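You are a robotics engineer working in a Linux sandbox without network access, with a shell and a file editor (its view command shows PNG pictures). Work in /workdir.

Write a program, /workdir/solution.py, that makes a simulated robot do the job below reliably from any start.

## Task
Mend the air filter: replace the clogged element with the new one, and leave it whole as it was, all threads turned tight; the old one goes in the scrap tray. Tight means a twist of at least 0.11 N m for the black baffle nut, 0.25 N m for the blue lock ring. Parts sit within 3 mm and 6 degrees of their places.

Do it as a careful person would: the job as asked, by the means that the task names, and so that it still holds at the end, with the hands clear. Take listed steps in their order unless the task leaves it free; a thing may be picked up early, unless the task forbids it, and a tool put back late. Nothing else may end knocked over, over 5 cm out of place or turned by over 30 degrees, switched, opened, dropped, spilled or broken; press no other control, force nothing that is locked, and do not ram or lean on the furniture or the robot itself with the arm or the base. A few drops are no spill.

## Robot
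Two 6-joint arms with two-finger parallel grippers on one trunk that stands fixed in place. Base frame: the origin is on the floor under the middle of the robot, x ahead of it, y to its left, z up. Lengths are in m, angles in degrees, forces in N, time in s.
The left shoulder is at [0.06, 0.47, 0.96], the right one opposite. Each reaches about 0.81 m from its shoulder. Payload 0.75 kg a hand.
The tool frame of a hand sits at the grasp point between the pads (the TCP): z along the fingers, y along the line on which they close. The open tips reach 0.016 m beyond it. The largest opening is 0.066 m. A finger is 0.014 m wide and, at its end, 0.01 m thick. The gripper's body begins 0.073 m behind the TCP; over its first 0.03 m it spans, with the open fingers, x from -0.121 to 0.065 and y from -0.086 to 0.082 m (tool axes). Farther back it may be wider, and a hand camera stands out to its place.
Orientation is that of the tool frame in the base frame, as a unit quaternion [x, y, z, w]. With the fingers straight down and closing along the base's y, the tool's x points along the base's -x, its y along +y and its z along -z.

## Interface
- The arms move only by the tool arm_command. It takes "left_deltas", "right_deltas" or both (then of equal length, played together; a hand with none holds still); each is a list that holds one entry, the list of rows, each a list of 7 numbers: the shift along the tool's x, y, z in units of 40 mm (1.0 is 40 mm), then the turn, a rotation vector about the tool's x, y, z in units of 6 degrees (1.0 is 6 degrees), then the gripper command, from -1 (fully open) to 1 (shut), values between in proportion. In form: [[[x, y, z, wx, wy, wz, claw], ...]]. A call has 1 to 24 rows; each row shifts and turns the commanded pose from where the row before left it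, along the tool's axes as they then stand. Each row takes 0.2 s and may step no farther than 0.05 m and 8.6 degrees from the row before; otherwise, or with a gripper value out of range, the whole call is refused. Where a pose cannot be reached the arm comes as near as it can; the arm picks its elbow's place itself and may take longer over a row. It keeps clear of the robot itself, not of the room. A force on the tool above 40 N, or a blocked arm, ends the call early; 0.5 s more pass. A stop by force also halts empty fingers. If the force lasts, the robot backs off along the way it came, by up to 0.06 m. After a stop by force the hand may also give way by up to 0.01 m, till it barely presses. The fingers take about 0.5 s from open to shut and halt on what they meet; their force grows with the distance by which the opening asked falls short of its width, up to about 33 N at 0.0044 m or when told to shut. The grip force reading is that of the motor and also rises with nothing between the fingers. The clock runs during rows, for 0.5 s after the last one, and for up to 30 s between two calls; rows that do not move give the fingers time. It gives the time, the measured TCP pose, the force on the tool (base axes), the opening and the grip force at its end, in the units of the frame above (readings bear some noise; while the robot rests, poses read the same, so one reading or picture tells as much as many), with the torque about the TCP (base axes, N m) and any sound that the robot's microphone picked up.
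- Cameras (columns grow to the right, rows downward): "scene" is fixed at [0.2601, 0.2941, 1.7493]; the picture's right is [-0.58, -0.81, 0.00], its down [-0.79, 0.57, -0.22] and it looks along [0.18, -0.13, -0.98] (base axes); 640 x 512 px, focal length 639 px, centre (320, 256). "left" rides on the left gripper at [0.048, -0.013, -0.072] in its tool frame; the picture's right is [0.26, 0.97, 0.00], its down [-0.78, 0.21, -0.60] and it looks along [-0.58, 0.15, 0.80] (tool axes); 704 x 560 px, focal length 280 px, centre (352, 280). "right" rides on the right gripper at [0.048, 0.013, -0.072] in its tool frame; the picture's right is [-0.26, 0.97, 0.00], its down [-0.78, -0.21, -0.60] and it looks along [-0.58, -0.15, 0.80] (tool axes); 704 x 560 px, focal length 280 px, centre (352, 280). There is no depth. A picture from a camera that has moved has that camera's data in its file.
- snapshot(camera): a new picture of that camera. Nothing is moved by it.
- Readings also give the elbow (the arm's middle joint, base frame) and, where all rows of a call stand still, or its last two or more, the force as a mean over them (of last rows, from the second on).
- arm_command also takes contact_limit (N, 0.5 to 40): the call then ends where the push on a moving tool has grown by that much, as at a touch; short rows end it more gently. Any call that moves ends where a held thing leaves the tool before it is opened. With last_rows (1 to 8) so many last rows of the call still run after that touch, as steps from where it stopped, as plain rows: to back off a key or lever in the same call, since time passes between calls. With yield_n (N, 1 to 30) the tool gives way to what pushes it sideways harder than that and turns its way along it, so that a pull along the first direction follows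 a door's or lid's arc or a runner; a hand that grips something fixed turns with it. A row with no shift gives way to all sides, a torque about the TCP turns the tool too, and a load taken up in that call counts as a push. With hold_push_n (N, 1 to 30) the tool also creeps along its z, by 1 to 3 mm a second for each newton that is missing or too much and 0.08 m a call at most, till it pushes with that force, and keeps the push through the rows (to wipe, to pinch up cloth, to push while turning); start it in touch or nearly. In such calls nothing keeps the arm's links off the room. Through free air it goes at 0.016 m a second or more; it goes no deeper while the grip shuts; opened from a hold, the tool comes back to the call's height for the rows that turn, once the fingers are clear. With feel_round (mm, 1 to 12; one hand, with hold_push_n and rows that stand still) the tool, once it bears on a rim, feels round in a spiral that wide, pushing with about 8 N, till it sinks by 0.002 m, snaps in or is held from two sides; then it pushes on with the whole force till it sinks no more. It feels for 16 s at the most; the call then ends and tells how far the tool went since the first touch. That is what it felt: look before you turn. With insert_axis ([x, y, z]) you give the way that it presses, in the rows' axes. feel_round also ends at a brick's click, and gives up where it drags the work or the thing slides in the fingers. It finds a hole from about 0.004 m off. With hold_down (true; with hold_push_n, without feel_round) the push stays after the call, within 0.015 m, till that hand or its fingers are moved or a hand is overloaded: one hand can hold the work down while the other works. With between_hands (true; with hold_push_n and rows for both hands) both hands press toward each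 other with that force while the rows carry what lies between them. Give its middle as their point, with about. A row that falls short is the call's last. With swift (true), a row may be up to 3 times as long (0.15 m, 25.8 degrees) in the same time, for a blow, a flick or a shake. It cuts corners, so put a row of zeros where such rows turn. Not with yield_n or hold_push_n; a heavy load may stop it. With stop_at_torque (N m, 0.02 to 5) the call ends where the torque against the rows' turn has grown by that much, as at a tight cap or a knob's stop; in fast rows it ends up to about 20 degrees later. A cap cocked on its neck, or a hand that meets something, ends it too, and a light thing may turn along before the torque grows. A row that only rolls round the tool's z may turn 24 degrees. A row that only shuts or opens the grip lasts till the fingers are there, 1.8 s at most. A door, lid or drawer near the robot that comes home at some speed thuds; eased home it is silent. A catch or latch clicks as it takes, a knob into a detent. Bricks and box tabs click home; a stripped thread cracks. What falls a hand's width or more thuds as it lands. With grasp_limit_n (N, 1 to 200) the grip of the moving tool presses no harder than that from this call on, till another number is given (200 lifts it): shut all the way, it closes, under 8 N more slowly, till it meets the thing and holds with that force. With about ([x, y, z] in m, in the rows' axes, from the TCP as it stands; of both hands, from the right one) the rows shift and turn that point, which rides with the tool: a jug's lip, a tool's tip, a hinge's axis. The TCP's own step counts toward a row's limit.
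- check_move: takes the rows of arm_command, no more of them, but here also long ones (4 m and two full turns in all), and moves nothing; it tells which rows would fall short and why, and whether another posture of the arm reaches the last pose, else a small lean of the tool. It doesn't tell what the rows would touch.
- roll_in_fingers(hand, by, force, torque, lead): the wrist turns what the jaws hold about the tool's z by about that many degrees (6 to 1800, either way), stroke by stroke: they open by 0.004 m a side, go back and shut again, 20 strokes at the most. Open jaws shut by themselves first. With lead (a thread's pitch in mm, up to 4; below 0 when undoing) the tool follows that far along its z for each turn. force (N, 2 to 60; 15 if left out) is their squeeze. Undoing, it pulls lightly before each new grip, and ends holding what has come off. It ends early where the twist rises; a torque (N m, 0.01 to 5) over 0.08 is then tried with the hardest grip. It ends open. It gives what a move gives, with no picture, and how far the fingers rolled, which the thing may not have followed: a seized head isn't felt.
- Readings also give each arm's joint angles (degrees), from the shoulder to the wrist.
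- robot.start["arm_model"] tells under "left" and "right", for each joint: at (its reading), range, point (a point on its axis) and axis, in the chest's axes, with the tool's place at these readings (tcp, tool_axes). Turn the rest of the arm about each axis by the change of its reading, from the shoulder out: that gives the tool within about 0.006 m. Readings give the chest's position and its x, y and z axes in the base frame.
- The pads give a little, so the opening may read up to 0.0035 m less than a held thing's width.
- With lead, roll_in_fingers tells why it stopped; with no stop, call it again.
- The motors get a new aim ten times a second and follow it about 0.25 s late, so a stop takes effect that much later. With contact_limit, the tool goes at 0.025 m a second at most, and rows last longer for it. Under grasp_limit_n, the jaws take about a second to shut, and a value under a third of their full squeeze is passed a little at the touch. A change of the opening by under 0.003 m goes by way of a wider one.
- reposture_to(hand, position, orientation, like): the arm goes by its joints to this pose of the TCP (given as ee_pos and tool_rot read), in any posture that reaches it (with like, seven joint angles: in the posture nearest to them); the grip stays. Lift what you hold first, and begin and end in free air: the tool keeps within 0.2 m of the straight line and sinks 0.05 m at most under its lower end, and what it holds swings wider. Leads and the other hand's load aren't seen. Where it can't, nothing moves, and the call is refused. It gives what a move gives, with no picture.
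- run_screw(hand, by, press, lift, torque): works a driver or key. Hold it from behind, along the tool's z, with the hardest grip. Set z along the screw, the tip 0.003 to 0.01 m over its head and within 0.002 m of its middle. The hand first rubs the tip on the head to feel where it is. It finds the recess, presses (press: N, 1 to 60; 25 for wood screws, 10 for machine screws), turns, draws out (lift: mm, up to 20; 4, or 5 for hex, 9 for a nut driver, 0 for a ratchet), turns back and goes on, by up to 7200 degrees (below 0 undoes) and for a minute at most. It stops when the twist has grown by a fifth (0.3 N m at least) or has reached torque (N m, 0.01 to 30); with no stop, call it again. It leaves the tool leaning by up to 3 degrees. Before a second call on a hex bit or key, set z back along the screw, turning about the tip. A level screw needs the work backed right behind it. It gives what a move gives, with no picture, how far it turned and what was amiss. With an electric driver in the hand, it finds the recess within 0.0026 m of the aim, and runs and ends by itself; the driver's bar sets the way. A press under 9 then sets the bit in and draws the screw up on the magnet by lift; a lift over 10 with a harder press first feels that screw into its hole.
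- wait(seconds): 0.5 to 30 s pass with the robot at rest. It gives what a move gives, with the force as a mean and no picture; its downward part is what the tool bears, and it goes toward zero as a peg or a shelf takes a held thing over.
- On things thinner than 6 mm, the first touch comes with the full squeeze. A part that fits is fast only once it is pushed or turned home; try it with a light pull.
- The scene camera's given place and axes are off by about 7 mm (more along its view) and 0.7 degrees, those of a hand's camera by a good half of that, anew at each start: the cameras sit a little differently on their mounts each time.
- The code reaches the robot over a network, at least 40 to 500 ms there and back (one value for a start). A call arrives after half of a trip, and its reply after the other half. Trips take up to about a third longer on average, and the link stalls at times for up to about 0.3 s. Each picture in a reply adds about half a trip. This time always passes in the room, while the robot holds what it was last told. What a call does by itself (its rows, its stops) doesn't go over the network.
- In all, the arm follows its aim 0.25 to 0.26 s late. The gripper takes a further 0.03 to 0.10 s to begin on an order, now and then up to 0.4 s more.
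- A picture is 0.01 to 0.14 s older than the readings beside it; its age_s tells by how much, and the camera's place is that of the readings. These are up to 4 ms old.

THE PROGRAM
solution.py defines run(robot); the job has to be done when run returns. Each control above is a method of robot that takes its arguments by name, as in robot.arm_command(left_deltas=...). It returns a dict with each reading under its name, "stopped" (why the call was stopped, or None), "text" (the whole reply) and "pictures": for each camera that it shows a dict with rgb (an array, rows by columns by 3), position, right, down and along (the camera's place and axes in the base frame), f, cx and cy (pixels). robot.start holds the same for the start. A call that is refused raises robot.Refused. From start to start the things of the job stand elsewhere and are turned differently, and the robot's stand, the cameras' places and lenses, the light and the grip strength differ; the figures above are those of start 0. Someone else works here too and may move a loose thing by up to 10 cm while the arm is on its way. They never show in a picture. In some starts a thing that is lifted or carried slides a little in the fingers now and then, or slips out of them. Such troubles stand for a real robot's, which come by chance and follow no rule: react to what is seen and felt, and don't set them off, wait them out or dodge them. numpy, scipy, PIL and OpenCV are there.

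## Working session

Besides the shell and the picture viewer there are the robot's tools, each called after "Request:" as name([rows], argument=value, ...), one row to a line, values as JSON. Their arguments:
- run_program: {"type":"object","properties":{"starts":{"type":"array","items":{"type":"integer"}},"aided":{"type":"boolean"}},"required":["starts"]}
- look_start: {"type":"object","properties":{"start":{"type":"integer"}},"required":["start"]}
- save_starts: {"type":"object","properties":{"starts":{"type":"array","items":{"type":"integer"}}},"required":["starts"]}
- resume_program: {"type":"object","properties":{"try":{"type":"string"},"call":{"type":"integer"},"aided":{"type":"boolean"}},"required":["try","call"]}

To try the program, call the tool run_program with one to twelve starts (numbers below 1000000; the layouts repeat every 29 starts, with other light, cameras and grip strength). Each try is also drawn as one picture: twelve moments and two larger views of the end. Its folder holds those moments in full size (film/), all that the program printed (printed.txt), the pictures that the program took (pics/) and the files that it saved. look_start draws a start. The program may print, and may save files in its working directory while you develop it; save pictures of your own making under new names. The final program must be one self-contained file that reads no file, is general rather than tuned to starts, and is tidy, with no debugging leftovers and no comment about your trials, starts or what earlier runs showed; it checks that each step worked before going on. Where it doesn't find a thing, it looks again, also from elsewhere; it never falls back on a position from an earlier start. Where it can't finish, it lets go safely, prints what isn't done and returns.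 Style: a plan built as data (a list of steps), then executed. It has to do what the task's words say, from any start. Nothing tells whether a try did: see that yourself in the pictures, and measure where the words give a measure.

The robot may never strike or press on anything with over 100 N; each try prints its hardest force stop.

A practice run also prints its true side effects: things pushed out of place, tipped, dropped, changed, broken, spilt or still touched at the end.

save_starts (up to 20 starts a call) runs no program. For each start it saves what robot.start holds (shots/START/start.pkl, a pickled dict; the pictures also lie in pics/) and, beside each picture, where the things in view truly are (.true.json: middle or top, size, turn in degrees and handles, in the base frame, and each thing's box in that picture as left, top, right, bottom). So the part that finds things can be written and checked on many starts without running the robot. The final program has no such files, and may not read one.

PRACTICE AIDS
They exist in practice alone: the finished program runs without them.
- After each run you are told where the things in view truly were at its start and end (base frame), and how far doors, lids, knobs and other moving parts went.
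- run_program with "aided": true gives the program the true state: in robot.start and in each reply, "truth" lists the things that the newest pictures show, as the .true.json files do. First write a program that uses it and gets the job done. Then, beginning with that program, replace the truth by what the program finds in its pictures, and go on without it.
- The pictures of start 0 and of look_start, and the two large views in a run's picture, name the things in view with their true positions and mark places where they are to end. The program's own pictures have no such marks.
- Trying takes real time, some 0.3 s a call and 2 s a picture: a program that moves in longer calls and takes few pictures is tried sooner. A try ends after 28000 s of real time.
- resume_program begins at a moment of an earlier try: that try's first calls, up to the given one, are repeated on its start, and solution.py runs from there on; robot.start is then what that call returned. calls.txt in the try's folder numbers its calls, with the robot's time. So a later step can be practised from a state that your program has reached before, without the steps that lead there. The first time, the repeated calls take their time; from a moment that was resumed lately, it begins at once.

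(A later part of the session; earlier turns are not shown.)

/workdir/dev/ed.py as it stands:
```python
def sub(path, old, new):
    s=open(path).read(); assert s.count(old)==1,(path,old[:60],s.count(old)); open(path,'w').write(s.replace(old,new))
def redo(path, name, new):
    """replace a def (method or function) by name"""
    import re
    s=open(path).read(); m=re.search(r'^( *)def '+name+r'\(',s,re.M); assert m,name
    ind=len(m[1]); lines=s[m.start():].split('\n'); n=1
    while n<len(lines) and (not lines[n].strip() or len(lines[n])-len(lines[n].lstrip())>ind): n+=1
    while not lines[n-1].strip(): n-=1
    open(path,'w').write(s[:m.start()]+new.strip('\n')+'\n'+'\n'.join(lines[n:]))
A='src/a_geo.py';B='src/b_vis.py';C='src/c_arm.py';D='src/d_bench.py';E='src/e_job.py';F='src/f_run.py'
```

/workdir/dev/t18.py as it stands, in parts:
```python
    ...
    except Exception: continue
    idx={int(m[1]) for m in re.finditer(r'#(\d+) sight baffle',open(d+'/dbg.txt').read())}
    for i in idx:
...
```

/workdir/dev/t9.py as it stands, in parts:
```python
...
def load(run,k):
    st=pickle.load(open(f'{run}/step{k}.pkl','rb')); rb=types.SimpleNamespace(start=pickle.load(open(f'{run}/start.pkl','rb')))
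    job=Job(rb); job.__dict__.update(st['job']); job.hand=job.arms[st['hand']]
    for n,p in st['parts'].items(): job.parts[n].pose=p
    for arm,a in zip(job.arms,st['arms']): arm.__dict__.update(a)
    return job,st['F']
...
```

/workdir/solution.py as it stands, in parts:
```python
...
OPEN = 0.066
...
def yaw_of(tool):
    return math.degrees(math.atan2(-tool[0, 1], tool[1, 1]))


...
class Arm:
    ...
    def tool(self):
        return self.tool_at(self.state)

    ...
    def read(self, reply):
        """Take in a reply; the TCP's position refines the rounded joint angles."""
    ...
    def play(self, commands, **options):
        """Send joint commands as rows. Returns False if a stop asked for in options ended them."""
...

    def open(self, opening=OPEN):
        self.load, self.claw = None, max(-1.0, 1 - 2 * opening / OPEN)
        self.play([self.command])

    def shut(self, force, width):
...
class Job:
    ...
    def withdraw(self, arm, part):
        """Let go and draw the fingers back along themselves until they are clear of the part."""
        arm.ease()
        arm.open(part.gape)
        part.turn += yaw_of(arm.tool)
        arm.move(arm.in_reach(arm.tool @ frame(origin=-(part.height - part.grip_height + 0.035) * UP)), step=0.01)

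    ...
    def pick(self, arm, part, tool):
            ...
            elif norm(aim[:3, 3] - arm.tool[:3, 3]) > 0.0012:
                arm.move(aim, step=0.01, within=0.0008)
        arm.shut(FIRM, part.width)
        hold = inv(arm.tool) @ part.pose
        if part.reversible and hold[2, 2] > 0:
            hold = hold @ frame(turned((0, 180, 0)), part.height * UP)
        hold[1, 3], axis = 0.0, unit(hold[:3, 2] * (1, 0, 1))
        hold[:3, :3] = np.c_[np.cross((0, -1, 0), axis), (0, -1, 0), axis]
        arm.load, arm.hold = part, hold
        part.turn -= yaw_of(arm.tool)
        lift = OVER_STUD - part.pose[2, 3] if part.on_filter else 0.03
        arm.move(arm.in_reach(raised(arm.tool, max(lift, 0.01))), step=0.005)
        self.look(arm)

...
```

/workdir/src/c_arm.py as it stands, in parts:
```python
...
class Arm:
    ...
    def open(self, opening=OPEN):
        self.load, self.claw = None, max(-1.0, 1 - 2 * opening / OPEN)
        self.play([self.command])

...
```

Request:
run_program(starts=[500,501,502,503,504,505,506,507,508,509,510,511])

```text
start 500: the program ran to its end; ended at 818 s after 459 calls; force stops 0; side effects: none; picture: runs/036_start500/film.png
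truly, at the start (base frame, m): yellow swirl ring middle [0.365, 0.13, 0.796], turned -90.0 degrees; new element middle [0.416, -0.126, 0.755], turned 41.0 degrees; clear filter bowl middle [0.365, 0.13, 0.831], turned -90.0 degrees; black baffle nut middle [0.365, 0.13, 0.836], turned -90.0 degrees; blue lock ring middle [0.365, 0.13, 0.797], turned -90.0 degrees; clogged element middle [0.365, 0.13, 0.814], turned -90.0 degrees; filter scrap top [0.379, 0.403, 0.744], turned -88.0 degrees; scrap tray middle [0.379, 0.403, 0.754], turned -88.0 degrees; leaflet middle [0.71, 0.033, 0.873], turned -107.0 degrees
truly, at the end (base frame, m): yellow swirl ring middle [0.365, 0.13, 0.796], turned -90.0 degrees; new element middle [0.365, 0.13, 0.814], turned 41.0 degrees; clear filter bowl middle [0.366, 0.13, 0.831], turned -90.0 degrees; black baffle nut middle [0.365, 0.13, 0.836], turned 70.0 degrees; blue lock ring middle [0.365, 0.13, 0.797], turned 150.0 degrees; clogged element middle [0.38, 0.404, 0.759], turned -60.0 degrees; filter scrap top [0.379, 0.403, 0.744], turned -88.0 degrees; green abrasive flap middle [0.331, -0.444, 0.766], turned 0.0 degrees; blue abrasive flap middle [0.395, -0.444, 0.766], turned 0.0 degrees; blue abrasive flap middle [0.331, -0.49, 0.766], turned 0.0 degrees; red abrasive flap middle [0.395, -0.49, 0.766], turned 0.0 degrees; scrap tray middle [0.379, 0.403, 0.754], turned -88.0 degrees; red abrasive flap middle [0.459, -0.444, 0.766], turned 0.0 degrees; red abrasive flap middle [0.331, -0.536, 0.766], turned 0.0 degrees; green abrasive flap middle [0.395, -0.536, 0.766], turned 0.0 degrees; blue abrasive flap middle [0.459, -0.49, 0.766], turned 0.0 degrees
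The filter is mended and the clogged element is in the scrap tray.

start 501: the program ran to its end; ended at 963 s after 483 calls; force stops 0; side effects: none; picture: runs/036_start501/film.png
truly, at the start (base frame, m): yellow swirl ring middle [0.415, 0.08, 0.796], turned -90.0 degrees; new element middle [0.354, -0.076, 0.755], turned -37.0 degrees; clear filter bowl middle [0.415, 0.08, 0.831], turned -90.0 degrees; black baffle nut middle [0.415, 0.08, 0.836], turned -90.0 degrees; blue lock ring middle [0.415, 0.08, 0.797], turned -90.0 degrees; clogged element middle [0.415, 0.08, 0.814], turned -90.0 degrees; filter scrap top [0.331, 0.371, 0.744], turned -89.0 degrees; scrap tray middle [0.331, 0.371, 0.754], turned -89.0 degrees; leaflet middle [0.631, 0.037, 0.873], turned -72.0 degrees
truly, at the end (base frame, m): yellow swirl ring middle [0.416, 0.08, 0.796], turned -90.0 degrees; new element middle [0.415, 0.079, 0.814], turned -56.0 degrees; clear filter bowl middle [0.415, 0.08, 0.831], turned -90.0 degrees; black baffle nut middle [0.415, 0.08, 0.836], turned 63.0 degrees; blue lock ring middle [0.415, 0.08, 0.797], turned 138.0 degrees; clogged element middle [0.333, 0.369, 0.759], turned -29.0 degrees; filter scrap top [0.331, 0.371, 0.744], turned -89.0 degrees; scrap tray middle [0.331, 0.371, 0.754], turned -89.0 degrees; green abrasive flap middle [0.381, -0.494, 0.766], turned 0.0 degrees; blue abrasive flap middle [0.445, -0.494, 0.766], turned 0.0 degrees; blue abrasive flap middle [0.381, -0.54, 0.766], turned 0.0 degrees; red abrasive flap middle [0.445, -0.54, 0.766], turned 0.0 degrees; red abrasive flap middle [0.509, -0.494, 0.766], turned 0.0 degrees; red abrasive flap middle [0.381, -0.586, 0.766], turned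 0.0 degrees; cream flap holder middle [0.445, -0.54, 0.747], turned -90.0 degrees; green abrasive flap middle [0.445, -0.586, 0.766], turned 0.0 degrees
The filter is mended and the clogged element is in the scrap tray.

start 502: the program ran to its end; ended at 882 s after 484 calls; force stops 0; side effects: none; picture: runs/036_start502/film.png
truly, at the start (base frame, m): yellow swirl ring middle [0.415, 0.13, 0.796], turned -90.0 degrees; new element middle [0.4, -0.127, 0.755], turned -93.0 degrees; clear filter bowl middle [0.415, 0.13, 0.831], turned -90.0 degrees; black baffle nut middle [0.415, 0.13, 0.836], turned -90.0 degrees; blue lock ring middle [0.415, 0.13, 0.797], turned -90.0 degrees; clogged element middle [0.415, 0.13, 0.814], turned -90.0 degrees; filter scrap top [0.344, 0.374, 0.744], turned -78.0 degrees; scrap tray middle [0.344, 0.374, 0.754], turned -78.0 degrees; leaflet middle [0.682, 0.245, 0.873], turned -111.0 degrees
truly, at the end (base frame, m): new element middle [0.415, 0.13, 0.814], turned -92.0 degrees; clear filter bowl middle [0.415, 0.13, 0.831], turned -90.0 degrees; black baffle nut middle [0.415, 0.13, 0.836], turned 51.0 degrees; blue lock ring middle [0.415, 0.13, 0.797], turned 135.0 degrees; clogged element middle [0.347, 0.373, 0.759], turned -60.0 degrees; filter scrap top [0.344, 0.374, 0.744], turned -78.0 degrees; green abrasive flap middle [0.381, -0.444, 0.766], turned 0.0 degrees; blue abrasive flap middle [0.381, -0.49, 0.766], turned 0.0 degrees; scrap tray middle [0.344, 0.374, 0.754], turned -78.0 degrees; blue abrasive flap middle [0.445, -0.444, 0.766], turned 0.0 degrees; red abrasive flap middle [0.445, -0.49, 0.766], turned 0.0 degrees; red abrasive flap middle [0.381, -0.536, 0.766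], turned 0.0 degrees; green abrasive flap middle [0.445, -0.536, 0.766], turned 0.0 degrees; cream flap holder middle [0.445, -0.49, 0.747], turned -90.0 degrees; red abrasive flap middle [0.509, -0.444, 0.766], turned 0.0 degrees; blue abrasive flap middle [0.509, -0.49, 0.766], turned 0.0 degrees
The filter is mended and the clogged element is in the scrap tray.

start 503: the program ran to its end; ended at 811 s after 446 calls; force stops 0; side effects: none; picture: runs/036_start503/film.png
truly, at the start (base frame, m): yellow swirl ring middle [0.315, 0.08, 0.796], turned -90.0 degrees; new element middle [0.377, 0.182, 0.755], turned -170.0 degrees; clear filter bowl middle [0.315, 0.08, 0.831], turned -90.0 degrees; black baffle nut middle [0.315, 0.08, 0.836], turned -90.0 degrees; blue lock ring middle [0.315, 0.08, 0.797], turned -90.0 degrees; clogged element middle [0.315, 0.08, 0.814], turned -90.0 degrees; filter scrap top [0.397, 0.345, 0.744], turned -78.0 degrees; red abrasive flap middle [0.409, -0.494, 0.766], turned 0.0 degrees; blue abrasive flap middle [0.345, -0.494, 0.766], turned 0.0 degrees; blue abrasive flap middle [0.409, -0.54, 0.766], turned 0.0 degrees; red abrasive flap middle [0.345, -0.54, 0.766], turned 0.0 degrees; green abrasive flap middle [0.281, -0.494, 0.766], turned 0.0 degrees; green abrasive flap middle [0.409, -0.586, 0.766], turned 0.0 degrees; green abrasive flap middle [0.345, -0.586, 0.766], turned 0.0 degrees; blue abrasive flap middle [0.281, -0.54, 0.766], turned 0.0 degrees; cream flap holder middle [0.345, -0.54, 0.747], turned -90.0 degrees
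truly, at the end (base frame, m): new element middle [0.315, 0.08, 0.814], turned 164.0 degrees; clear filter bowl middle [0.315, 0.08, 0.831], turned -90.0 degrees; black baffle nut middle [0.315, 0.08, 0.836], turned 49.0 degrees; blue lock ring middle [0.315, 0.08, 0.797], turned 154.0 degrees; clogged element middle [0.4, 0.345, 0.759], turned -45.0 degrees; filter scrap top [0.397, 0.345, 0.744], turned -78.0 degrees; blue abrasive flap middle [0.345, -0.494, 0.766], turned 0.0 degrees; red abrasive flap middle [0.409, -0.494, 0.766], turned 0.0 degrees; green abrasive flap middle [0.281, -0.494, 0.766], turned 0.0 degrees; scrap tray middle [0.397, 0.345, 0.754], turned -78.0 degrees; red abrasive flap middle [0.345, -0.54, 0.766], turned 0.0 degrees; blue abrasive flap middle [0.409, -0.54, 0.766], turned 0.0 degrees; blue abrasive flap middle [0.281, -0.54, 0.766], turned 0.0 degrees; cream flap holder middle [0.345, -0.54, 0.747], turned -90.0 degrees; green abrasive flap middle [0.345, -0.586, 0.766], turned 0.0 degrees; green abrasive flap middle [0.409, -0.586, 0.766], turned 0.0 degrees
The filter is mended and the clogged element is in the scrap tray.

start 504: the program ran to its end; ended at 832 s after 479 calls; force stops 0; side effects: none; picture: runs/036_start504/film.png
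truly, at the start (base frame, m): yellow swirl ring middle [0.415, 0.18, 0.796], turned -90.0 degrees; new element middle [0.403, -0.086, 0.755], turned -47.0 degrees; clear filter bowl middle [0.415, 0.18, 0.831], turned -90.0 degrees; black baffle nut middle [0.415, 0.18, 0.836], turned -90.0 degrees; blue lock ring middle [0.415, 0.18, 0.797], turned -90.0 degrees; clogged element middle [0.415, 0.18, 0.814], turned -90.0 degrees; filter scrap top [0.48, 0.361, 0.744], turned -90.0 degrees; scrap tray middle [0.48, 0.361, 0.754], turned -90.0 degrees
truly, at the end (base frame, m): blue lock ring middle [0.415, 0.18, 0.797], turned 101.0 degrees; clogged element middle [0.483, 0.357, 0.759], turned -60.0 degrees; filter scrap top [0.481, 0.361, 0.744], turned -90.0 degrees; green abrasive flap middle [0.381, -0.394, 0.766], turned 0.0 degrees; blue abrasive flap middle [0.381, -0.44, 0.766], turned 0.0 degrees; red abrasive flap middle [0.381, -0.486, 0.766], turned 0.0 degrees; blue abrasive flap middle [0.445, -0.394, 0.766], turned 0.0 degrees; red abrasive flap middle [0.445, -0.44, 0.766], turned 0.0 degrees; green abrasive flap middle [0.445, -0.486, 0.766], turned 0.0 degrees; cream flap holder middle [0.445, -0.44, 0.747], turned -90.0 degrees; red abrasive flap middle [0.509, -0.394, 0.766], turned 0.0 degrees; blue abrasive flap middle [0.509, -0.44, 0.766], turned 0.0 degrees; green abrasive flap middle [0.509, -0.486, 0.766], turned 0.0 degrees; scrap tray middle [0.481, 0.361, 0.754], turned -90.0 degrees
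Trying to put the bowl and its ring back: the bowl slipped out of the fingers.
The filter is mended and the clogged element is in the scrap tray.

start 505: the program ran to its end; ended at 908 s after 485 calls; force stops 0; side effects: none; picture: runs/036_start505/film.png
truly, at the start (base frame, m): yellow swirl ring middle [0.315, 0.08, 0.796], turned -90.0 degrees; new element middle [0.407, 0.06, 0.755], turned 43.0 degrees; clear filter bowl middle [0.315, 0.08, 0.831], turned -90.0 degrees; black baffle nut middle [0.315, 0.08, 0.836], turned -90.0 degrees; blue lock ring middle [0.315, 0.08, 0.797], turned -90.0 degrees; clogged element middle [0.315, 0.08, 0.814], turned -90.0 degrees; filter scrap top [0.376, 0.272, 0.744], turned -70.0 degrees; scrap tray middle [0.376, 0.272, 0.754], turned -70.0 degrees; leaflet middle [0.642, -0.049, 0.873], turned -108.0 degrees
truly, at the end (base frame, m): new element middle [0.315, 0.08, 0.814], turned 43.0 degrees; clear filter bowl middle [0.315, 0.08, 0.831], turned -147.0 degrees; black baffle nut middle [0.315, 0.08, 0.836], turned 7.0 degrees; blue lock ring middle [0.315, 0.08, 0.797], turned 76.0 degrees; clogged element middle [0.377, 0.269, 0.759], turned -45.0 degrees; filter scrap top [0.376, 0.272, 0.744], turned -70.0 degrees; blue abrasive flap middle [0.345, -0.494, 0.766], turned 0.0 degrees; red abrasive flap middle [0.409, -0.494, 0.766], turned 0.0 degrees; green abrasive flap middle [0.281, -0.494, 0.766], turned 0.0 degrees; red abrasive flap middle [0.345, -0.54, 0.766], turned 0.0 degrees; blue abrasive flap middle [0.409, -0.54, 0.766], turned 0.0 degrees; blue abrasive flap middle [0.281, -0.54, 0.766], turned 0.0 degrees; cream flap holder middle [0.345, -0.54, 0.747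], turned -90.0 degrees; green abrasive flap middle [0.345, -0.586, 0.766], turned 0.0 degrees; scrap tray middle [0.376, 0.272, 0.754], turned -70.0 degrees; green abrasive flap middle [0.409, -0.586, 0.766], turned 0.0 degrees
Trying to set the bowl and its ring aside: the bowl slipped out of the fingers.
The filter is mended and the clogged element is in the scrap tray.

start 506: the program ran to its end; ended at 981 s after 470 calls; force stops 0; side effects: none; picture: runs/036_start506/film.png
truly, at the start (base frame, m): yellow swirl ring middle [0.365, 0.08, 0.796], turned -90.0 degrees; new element middle [0.292, -0.081, 0.755], turned -171.0 degrees; clear filter bowl middle [0.365, 0.08, 0.831], turned -90.0 degrees; black baffle nut middle [0.365, 0.08, 0.836], turned -90.0 degrees; blue lock ring middle [0.365, 0.08, 0.797], turned -90.0 degrees; clogged element middle [0.365, 0.08, 0.814], turned -90.0 degrees; filter scrap top [0.38, 0.316, 0.744], turned -121.0 degrees; scrap tray middle [0.38, 0.316, 0.754], turned -121.0 degrees; leaflet middle [0.749, 0.214, 0.873], turned -84.0 degrees
truly, at the end (base frame, m): clear filter bowl middle [0.365, 0.08, 0.831], turned -91.0 degrees; black baffle nut middle [0.365, 0.08, 0.836], turned 16.0 degrees; blue lock ring middle [0.365, 0.08, 0.797], turned 141.0 degrees; clogged element middle [0.382, 0.315, 0.759], turned -75.0 degrees; filter scrap top [0.38, 0.316, 0.744], turned -121.0 degrees; green abrasive flap middle [0.331, -0.494, 0.766], turned 0.0 degrees; blue abrasive flap middle [0.395, -0.494, 0.766], turned 0.0 degrees; scrap tray middle [0.38, 0.316, 0.754], turned -121.0 degrees; red abrasive flap middle [0.459, -0.494, 0.766], turned 0.0 degrees; blue abrasive flap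 middle [0.331, -0.54, 0.766], turned 0.0 degrees; red abrasive flap middle [0.395, -0.54, 0.766], turned 0.0 degrees; blue abrasive flap middle [0.459, -0.54, 0.766], turned 0.0 degrees; cream flap holder middle [0.395, -0.54, 0.747], turned -90.0 degrees; red abrasive flap middle [0.331, -0.586, 0.766], turned 0.0 degrees; green abrasive flap middle [0.395, -0.586, 0.766], turned 0.0 degrees; green abrasive flap middle [0.459, -0.586, 0.766], turned 0.0 degrees
The filter is mended and the clogged element is in the scrap tray.

start 507: the program ran to its end; ended at 892 s after 442 calls; force stops 0; side effects: none; picture: runs/036_start507/film.png
truly, at the start (base frame, m): yellow swirl ring middle [0.415, 0.13, 0.796], turned -90.0 degrees; new element middle [0.375, 0.04, 0.755], turned 125.0 degrees; clear filter bowl middle [0.415, 0.13, 0.831], turned -90.0 degrees; black baffle nut middle [0.415, 0.13, 0.836], turned -90.0 degrees; blue lock ring middle [0.415, 0.13, 0.797], turned -90.0 degrees; clogged element middle [0.415, 0.13, 0.814], turned -90.0 degrees; filter scrap top [0.497, 0.355, 0.744], turned -97.0 degrees; scrap tray middle [0.497, 0.355, 0.754], turned -97.0 degrees
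truly, at the end (base frame, m): yellow swirl ring middle [0.415, 0.13, 0.796], turned -90.0 degrees; new element middle [0.415, 0.13, 0.814], turned 126.0 degrees; clear filter bowl middle [0.415, 0.13, 0.831], turned -91.0 degrees; black baffle nut middle [0.415, 0.13, 0.836], turned 45.0 degrees; blue lock ring middle [0.415, 0.13, 0.797], turned 108.0 degrees; clogged element middle [0.496, 0.354, 0.759], turned -60.0 degrees; filter scrap top [0.497, 0.355, 0.744], turned -97.0 degrees; green abrasive flap middle [0.381, -0.444, 0.766], turned 0.0 degrees; blue abrasive flap middle [0.381, -0.49, 0.766], turned 0.0 degrees; blue abrasive flap middle [0.445, -0.444, 0.766], turned 0.0 degrees; red abrasive flap middle [0.445, -0.49, 0.766], turned 0.0 degrees; red abrasive flap middle [0.381, -0.536, 0.766], turned 0.0 degrees; green abrasive flap middle [0.445, -0.536, 0.766], turned 0.0 degrees; cream flap holder middle [0.445, -0.49, 0.747], turned -90.0 degrees; red abrasive flap middle [0.509, -0.444, 0.766], turned 0.0 degrees; blue abrasive flap middle [0.509, -0.49, 0.766], turned 0.0 degrees
The filter is mended and the clogged element is in the scrap tray.

start 508: the program ran to its end; ended at 805 s after 430 calls; force stops 0; side effects: none; picture: runs/036_start508/film.png
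truly, at the start (base frame, m): yellow swirl ring middle [0.415, 0.08, 0.796], turned -90.0 degrees; new element middle [0.453, 0.252, 0.755], turned 78.0 degrees; clear filter bowl middle [0.415, 0.08, 0.831], turned -90.0 degrees; black baffle nut middle [0.415, 0.08, 0.836], turned -90.0 degrees; blue lock ring middle [0.415, 0.08, 0.797], turned -90.0 degrees; clogged element middle [0.415, 0.08, 0.814], turned -90.0 degrees; filter scrap top [0.345, 0.321, 0.744], turned -118.0 degrees; red abrasive flap middle [0.381, -0.586, 0.766], turned 0.0 degrees; green abrasive flap middle [0.445, -0.586, 0.766], turned 0.0 degrees; blue abrasive flap middle [0.381, -0.54, 0.766], turned 0.0 degrees; red abrasive flap middle [0.445, -0.54, 0.766], turned 0.0 degrees; green abrasive flap middle [0.381, -0.494, 0.766], turned 0.0 degrees; green abrasive flap middle [0.509, -0.586, 0.766], turned 0.0 degrees; blue abrasive flap middle [0.445, -0.494, 0.766], turned 0.0 degrees; blue abrasive flap middle [0.509, -0.54, 0.766], turned 0.0 degrees; cream flap holder middle [0.445, -0.54, 0.747], turned -90.0 degrees
truly, at the end (base frame, m): new element middle [0.415, 0.08, 0.814], turned 104.0 degrees; clear filter bowl middle [0.415, 0.08, 0.831], turned -90.0 degrees; black baffle nut middle [0.415, 0.08, 0.836], turned 28.0 degrees; blue lock ring middle [0.415, 0.08, 0.797], turned 132.0 degrees; clogged element middle [0.348, 0.321, 0.759], turned -75.0 degrees; filter scrap top [0.346, 0.32, 0.744], turned -118.0 degrees; green abrasive flap middle [0.381, -0.494, 0.766], turned 0.0 degrees; blue abrasive flap middle [0.445, -0.494, 0.766], turned 0.0 degrees; blue abrasive flap middle [0.381, -0.54, 0.766], turned 0.0 degrees; scrap tray middle [0.346, 0.32,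 0.754], turned -118.0 degrees; red abrasive flap middle [0.445, -0.54, 0.766], turned 0.0 degrees; red abrasive flap middle [0.509, -0.494, 0.766], turned 0.0 degrees; red abrasive flap middle [0.381, -0.586, 0.766], turned 0.0 degrees; cream flap holder middle [0.445, -0.54, 0.747], turned -90.0 degrees; green abrasive flap middle [0.445, -0.586, 0.766], turned 0.0 degrees; blue abrasive flap middle [0.509, -0.54, 0.766], turned 0.0 degrees
The filter is mended and the clogged element is in the scrap tray.

start 509: the program ran to its end; ended at 945 s after 485 calls; force stops 0; side effects: none; picture: runs/036_start509/film.png
truly, at the start (base frame, m): yellow swirl ring middle [0.415, 0.13, 0.796], turned -90.0 degrees; new element middle [0.294, -0.058, 0.755], turned -55.0 degrees; clear filter bowl middle [0.415, 0.13, 0.831], turned -90.0 degrees; black baffle nut middle [0.415, 0.13, 0.836], turned -90.0 degrees; blue lock ring middle [0.415, 0.13, 0.797], turned -90.0 degrees; clogged element middle [0.415, 0.13, 0.814], turned -90.0 degrees; filter scrap top [0.334, 0.284, 0.744], turned -69.0 degrees; scrap tray middle [0.334, 0.284, 0.754], turned -69.0 degrees
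truly, at the end (base frame, m): new element middle [0.415, 0.13, 0.814], turned -53.0 degrees; clear filter bowl middle [0.415, 0.13, 0.831], turned -90.0 degrees; black baffle nut middle [0.415, 0.13, 0.836], turned 25.0 degrees; blue lock ring middle [0.415, 0.13, 0.797], turned 146.0 degrees; clogged element middle [0.338, 0.285, 0.759], turned -60.0 degrees; filter scrap top [0.334, 0.284, 0.744], turned -69.0 degrees; green abrasive flap middle [0.381, -0.444, 0.766], turned 0.0 degrees; blue abrasive flap middle [0.381, -0.49, 0.766], turned 0.0 degrees; blue abrasive flap middle [0.445, -0.444, 0.766], turned 0.0 degrees; red abrasive flap middle [0.445, -0.49, 0.766], turned 0.0 degrees; red abrasive flap middle [0.381, -0.536, 0.766], turned 0.0 degrees; green abrasive flap middle [0.445, -0.536, 0.766], turned 0.0 degrees; cream flap holder middle [0.445, -0.49, 0.747], turned -90.0 degrees; red abrasive flap middle [0.509, -0.444, 0.766], turned 0.0 degrees; scrap tray middle [0.334, 0.284, 0.754], turned -69.0 degrees; blue abrasive flap middle [0.509, -0.49, 0.766], turned 0.0 degrees
The filter is mended and the clogged element is in the scrap tray.

start 510: the program ran to its end; ended at 870 s after 469 calls; force stops 0; side effects: none; picture: runs/036_start510/film.png
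truly, at the start (base frame, m): yellow swirl ring middle [0.465, 0.08, 0.796], turned -90.0 degrees; new element middle [0.485, -0.096, 0.755], turned -11.0 degrees; clear filter bowl middle [0.465, 0.08, 0.831], turned -90.0 degrees; black baffle nut middle [0.465, 0.08, 0.836], turned -90.0 degrees; blue lock ring middle [0.465, 0.08, 0.797], turned -90.0 degrees; clogged element middle [0.465, 0.08, 0.814], turned -90.0 degrees; filter scrap top [0.516, 0.344, 0.744], turned -72.0 degrees; scrap tray middle [0.516, 0.344, 0.754], turned -72.0 degrees
truly, at the end (base frame, m): yellow swirl ring middle [0.465, 0.08, 0.796], turned -90.0 degrees; new element middle [0.466, 0.08, 0.814], turned -10.0 degrees; clear filter bowl middle [0.465, 0.079, 0.831], turned -89.0 degrees; black baffle nut middle [0.465, 0.08, 0.836], turned 1.0 degrees; blue lock ring middle [0.465, 0.08, 0.797], turned 68.0 degrees; clogged element middle [0.518, 0.341, 0.759], turned -60.0 degrees; filter scrap top [0.516, 0.344, 0.744], turned -72.0 degrees; green abrasive flap middle [0.431, -0.494, 0.766], turned 0.0 degrees; blue abrasive flap middle [0.431, -0.54, 0.766], turned 0.0 degrees; blue abrasive flap middle [0.495, -0.494, 0.766], turned 0.0 degrees; red abrasive flap middle [0.495, -0.54, 0.766], turned 0.0 degrees; red abrasive flap middle [0.431, -0.586, 0.766], turned 0.0 degrees; scrap tray middle [0.516, 0.344, 0.754], turned -72.0 degrees; cream flap holder middle [0.495, -0.54, 0.747], turned -90.0 degrees; red abrasive flap middle [0.559, -0.494, 0.766], turned 0.0 degrees; green abrasive flap middle [0.495, -0.586, 0.766], turned 0.0 degrees
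The filter is mended and the clogged element is in the scrap tray.

start 511: the program ran to its end; ended at 858 s after 509 calls; force stops 0; side effects: none; picture: runs/036_start511/film.png
truly, at the start (base frame, m): yellow swirl ring middle [0.415, 0.08, 0.796], turned -90.0 degrees; new element middle [0.456, -0.107, 0.755], turned 76.0 degrees; clear filter bowl middle [0.415, 0.08, 0.831], turned -90.0 degrees; black baffle nut middle [0.415, 0.08, 0.836], turned -90.0 degrees; blue lock ring middle [0.415, 0.08, 0.797], turned -90.0 degrees; clogged element middle [0.415, 0.08, 0.814], turned -90.0 degrees; filter scrap top [0.456, 0.263, 0.744], turned -77.0 degrees; scrap tray middle [0.456, 0.263, 0.754], turned -77.0 degrees
truly, at the end (base frame, m): yellow swirl ring middle [0.415, 0.08, 0.796], turned -90.0 degrees; new element middle [0.415, 0.08, 0.814], turned 76.0 degrees; clear filter bowl middle [0.415, 0.079, 0.831], turned -90.0 degrees; black baffle nut middle [0.415, 0.08, 0.836], turned 54.0 degrees; blue lock ring middle [0.415, 0.08, 0.797], turned 130.0 degrees; clogged element middle [0.462, 0.261, 0.759], turned -180.0 degrees; filter scrap top [0.456, 0.263, 0.744], turned -77.0 degrees; green abrasive flap middle [0.381, -0.494, 0.766], turned 0.0 degrees; blue abrasive flap middle [0.445, -0.494, 0.766], turned 0.0 degrees; blue abrasive flap middle [0.381, -0.54, 0.766], turned 0.0 degrees; red abrasive flap middle [0.445, -0.54, 0.766], turned 0.0 degrees; red abrasive flap middle [0.509, -0.494, 0.766], turned 0.0 degrees; red abrasive flap middle [0.381, -0.586, 0.766], turned 0.0 degrees; cream flap holder middle [0.445, -0.54, 0.747], turned -90.0 degrees; blue abrasive flap middle [0.509, -0.54,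 0.766], turned 0.0 degrees; green abrasive flap middle [0.445, -0.586, 0.766], turned 0.0 degrees
The filter is mended and the clogged element is in the scrap tray.
```

```bash
cd /workdir; python3 - <<'EOF'
import glob,cv2,numpy as np
rows=[]
for s in (504,505,506):
    f=sorted(glob.glob(f'runs/036_start{s}/pics/*left.png')); n=len(f); print(s,n,f[-1])
    pick=[n-3,n-8,n-14,n-16,n-27,n-30]
    ims=[]
    for i in pick[::-1]:
        im=cv2.imread(f[i])[110:450,190:530]; im=cv2.resize(im,(260,260),interpolation=cv2.INTER_AREA); cv2.putText(im,f'{s} {f[i].split("/")[-1][:3]}',(4,16),0,.55,(0,0,255),1); ims.append(im)
    rows.append(np.hstack(ims))
cv2.imwrite('/tmp/m.png',np.vstack(rows))
EOF
grep -n -i "left the tool" runs/036_start50[45]/calls.txt | cut -c1-200; head -3 runs/036_start504/calls.txt | cut -c1-200
```

```text
504 105 runs/036_start504/pics/531_left.png
505 112 runs/036_start505/pics/539_left.png
506 97 runs/036_start506/pics/522_left.png
1 8.5 s arm_command
2 11.5 s arm_command
3 11.6 s snapshot
```

View /tmp/m.png

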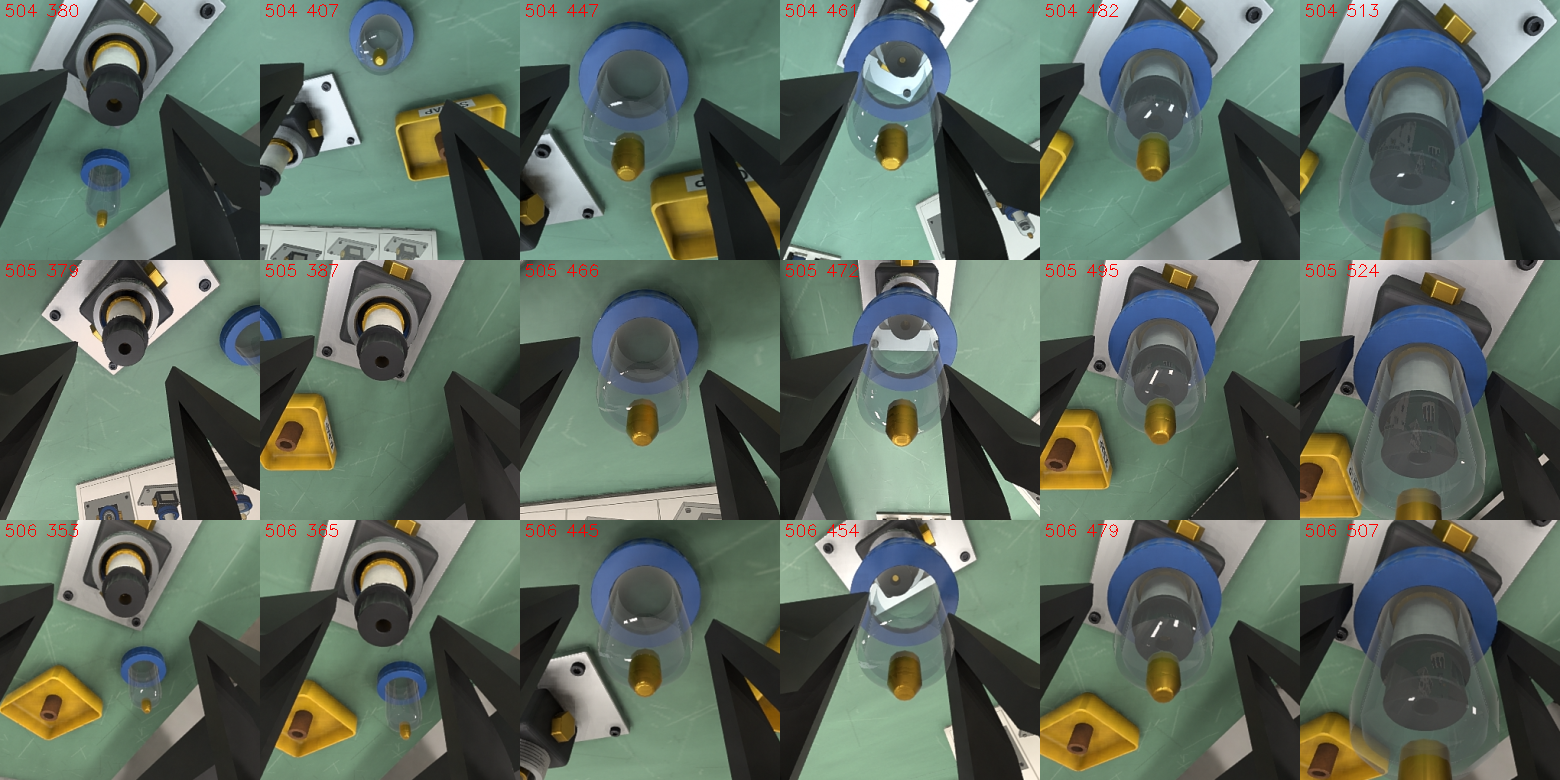

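```bash
cd /workdir; grep -H "STOP.*held thing" runs/*/dbg.txt | sed 's/runs\///; s/\/dbg.txt//' | cut -c1-150; python3 - <<'EOF'
import json,glob
for s in (504,505):
    # where the hand was at the pictures round the slip
    L=[]
    for f in sorted(glob.glob(f'/workdir/runs/036_start{s}/pics/*left.json')):
        d=json.load(open(f)); L.append((f.split('/')[-1][:3],d.get('position') or d.get('camera',{}).get('position')))
    print(s,[(a,[round(x,3) for x in b]) for a,b in L if (s==504 and 428<int(a)<452) or (s==505 and 70<int(a)<100)])
EOF
sed -n '/def play/,/return True/p' src/c_arm.py | tail -14
```

```text
023_start14:134/71   STOP l [-0.3, -0.5, 159.6] lean 0.3 q6 1.7 lag [-0.1, 0.8, 0.1, -0.5, -0.1, 0.1] op 0.9 0.0 Tz 0.0 stopped in row 14 (left hand):
023_start14:188/116   STOP l [-0.3, -0.8, 161.3] lean 0.4 q6 31.8 lag [0.0, 0.6, -0.0, -0.0, 0.2, -0.1] op 0.1 0.1 Tz 0.0 stopped in row 15 (left hand
024_start129:667/384   STOP l [127.1, 38.7, 164.8] lean 0.2 q6 -7.7 lag [-0.0, 1.9, -1.2, -0.0, 0.5, 0.1] op 0.0 14.3 Tz 0.03 stopped in row 9 (left h
026_start203:146/79   STOP l [0.7, -0.8, 149.1] lean 0.6 q6 -22.0 lag [-0.1, 1.2, -0.5, 0.0, 0.2, -0.0] op 0.0 8.2 Tz -0.02 stopped in row 12 (left ha
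029_start200:840/492   STOP l [-69.4, 131.7, 180.6] lean 0.4 q6 -5.9 lag [0.5, 0.4, -0.4, -0.2, 0.3, -1.2] op 0.0 14.7 Tz -0.01 stopped in row 11 (lef
030_start211:148/72   STOP l [0.5, -1.2, 149.9] lean 0.4 q6 -27.9 lag [-0.0, 1.2, -0.5, -0.1, 0.2, -0.2] op 5.0 0.0 Tz 0.04 stopped in row 13 (left ha
504 [('429', [0.357, 0.215, 1.009]), ('430', [0.356, 0.215, 1.009]), ('433', [0.248, 0.307, 1.014]), ('436', [0.295, 0.329, 0.953]), ('439', [0.296, 0.328, 0.92]), ('447', [0.295, 0.329, 0.861])]
505 [('071', [0.363, 0.065, 0.886]), ('079', [0.364, 0.065, 0.886]), ('084', [0.281, 0.114, 0.981]), ('088', [0.281, 0.116, 0.973]), ('091', [0.28, 0.115, 0.916])]
            if reply["stopped"]:
                self.command = self.joints.copy()
            elif "out of reach" in reply["text"]:
                self.command = self.joints + self.sag
            if self.load and self.opening < self.load.width - 0.008:
                part, self.load = self.load, None
                x, y, _ = self.tool[:3, 3]
                part.pose, part.lost = standing((x, y, part.rest * (math.hypot(x, y) < 0.015))), True
                raise Trouble(f"the {part.name} slipped out of the fingers")
            if reply["stopped"] and "stop_at_torque" in options and "torque" in reply["stopped"]:
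                return False
            if reply["stopped"]:
                raise Trouble(f"the {self.name} arm was stopped ({reply['stopped']})")
        return True
```

```bash
cd /workdir; python3 - <<'EOF'
exec(open('dev/ed.py').read())
sub(C,'''                part, self.load = self.load, None
                x, y, _ = self.tool[:3, 3]
''','''                part = self.unload()
                x, y, _ = self.tool[:3, 3]
''')
sub(C,'''    def open(self, opening=OPEN):
        self.load, self.claw = None, max(-1.0, 1 - 2 * opening / OPEN)
        self.play([self.command])
''','''    def take(self, part, hold):
        self.load, self.hold = part, hold
        part.turn -= yaw_of(self.tool)

    def unload(self):
        part, self.load = self.load, None
        part.turn += yaw_of(self.tool)
        return part

    def open(self, opening=OPEN):
        if self.load:
            self.unload()
        self.claw = max(-1.0, 1 - 2 * opening / OPEN)
        self.play([self.command])
''')
sub(E,'''        part.turn += yaw_of(arm.tool)
''','')
sub(E,'''        arm.load, arm.hold = part, hold
        part.turn -= yaw_of(arm.tool)
''','''        arm.take(part, hold)
''')
EOF
grep -n "\.turn\b" src/*.py; cat src/[a-y]_*.py > solution.py; python3 -c "import runpy; runpy.run_path('/workdir/solution.py')"; cp solution.py dev/solution_037.py; md5sum solution.py
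```

```text
src/c_arm.py:203:        part.turn -= yaw_of(self.tool)
src/c_arm.py:207:        part.turn += yaw_of(self.tool)
src/e_job.py:489:        yaw = arm.bearing((0, 0)) + np.clip(wrap(-part.turn - arm.bearing((0, 0))), -90, 90)
5c572fcf4772d199a6ed002528e365a2  solution.py
```

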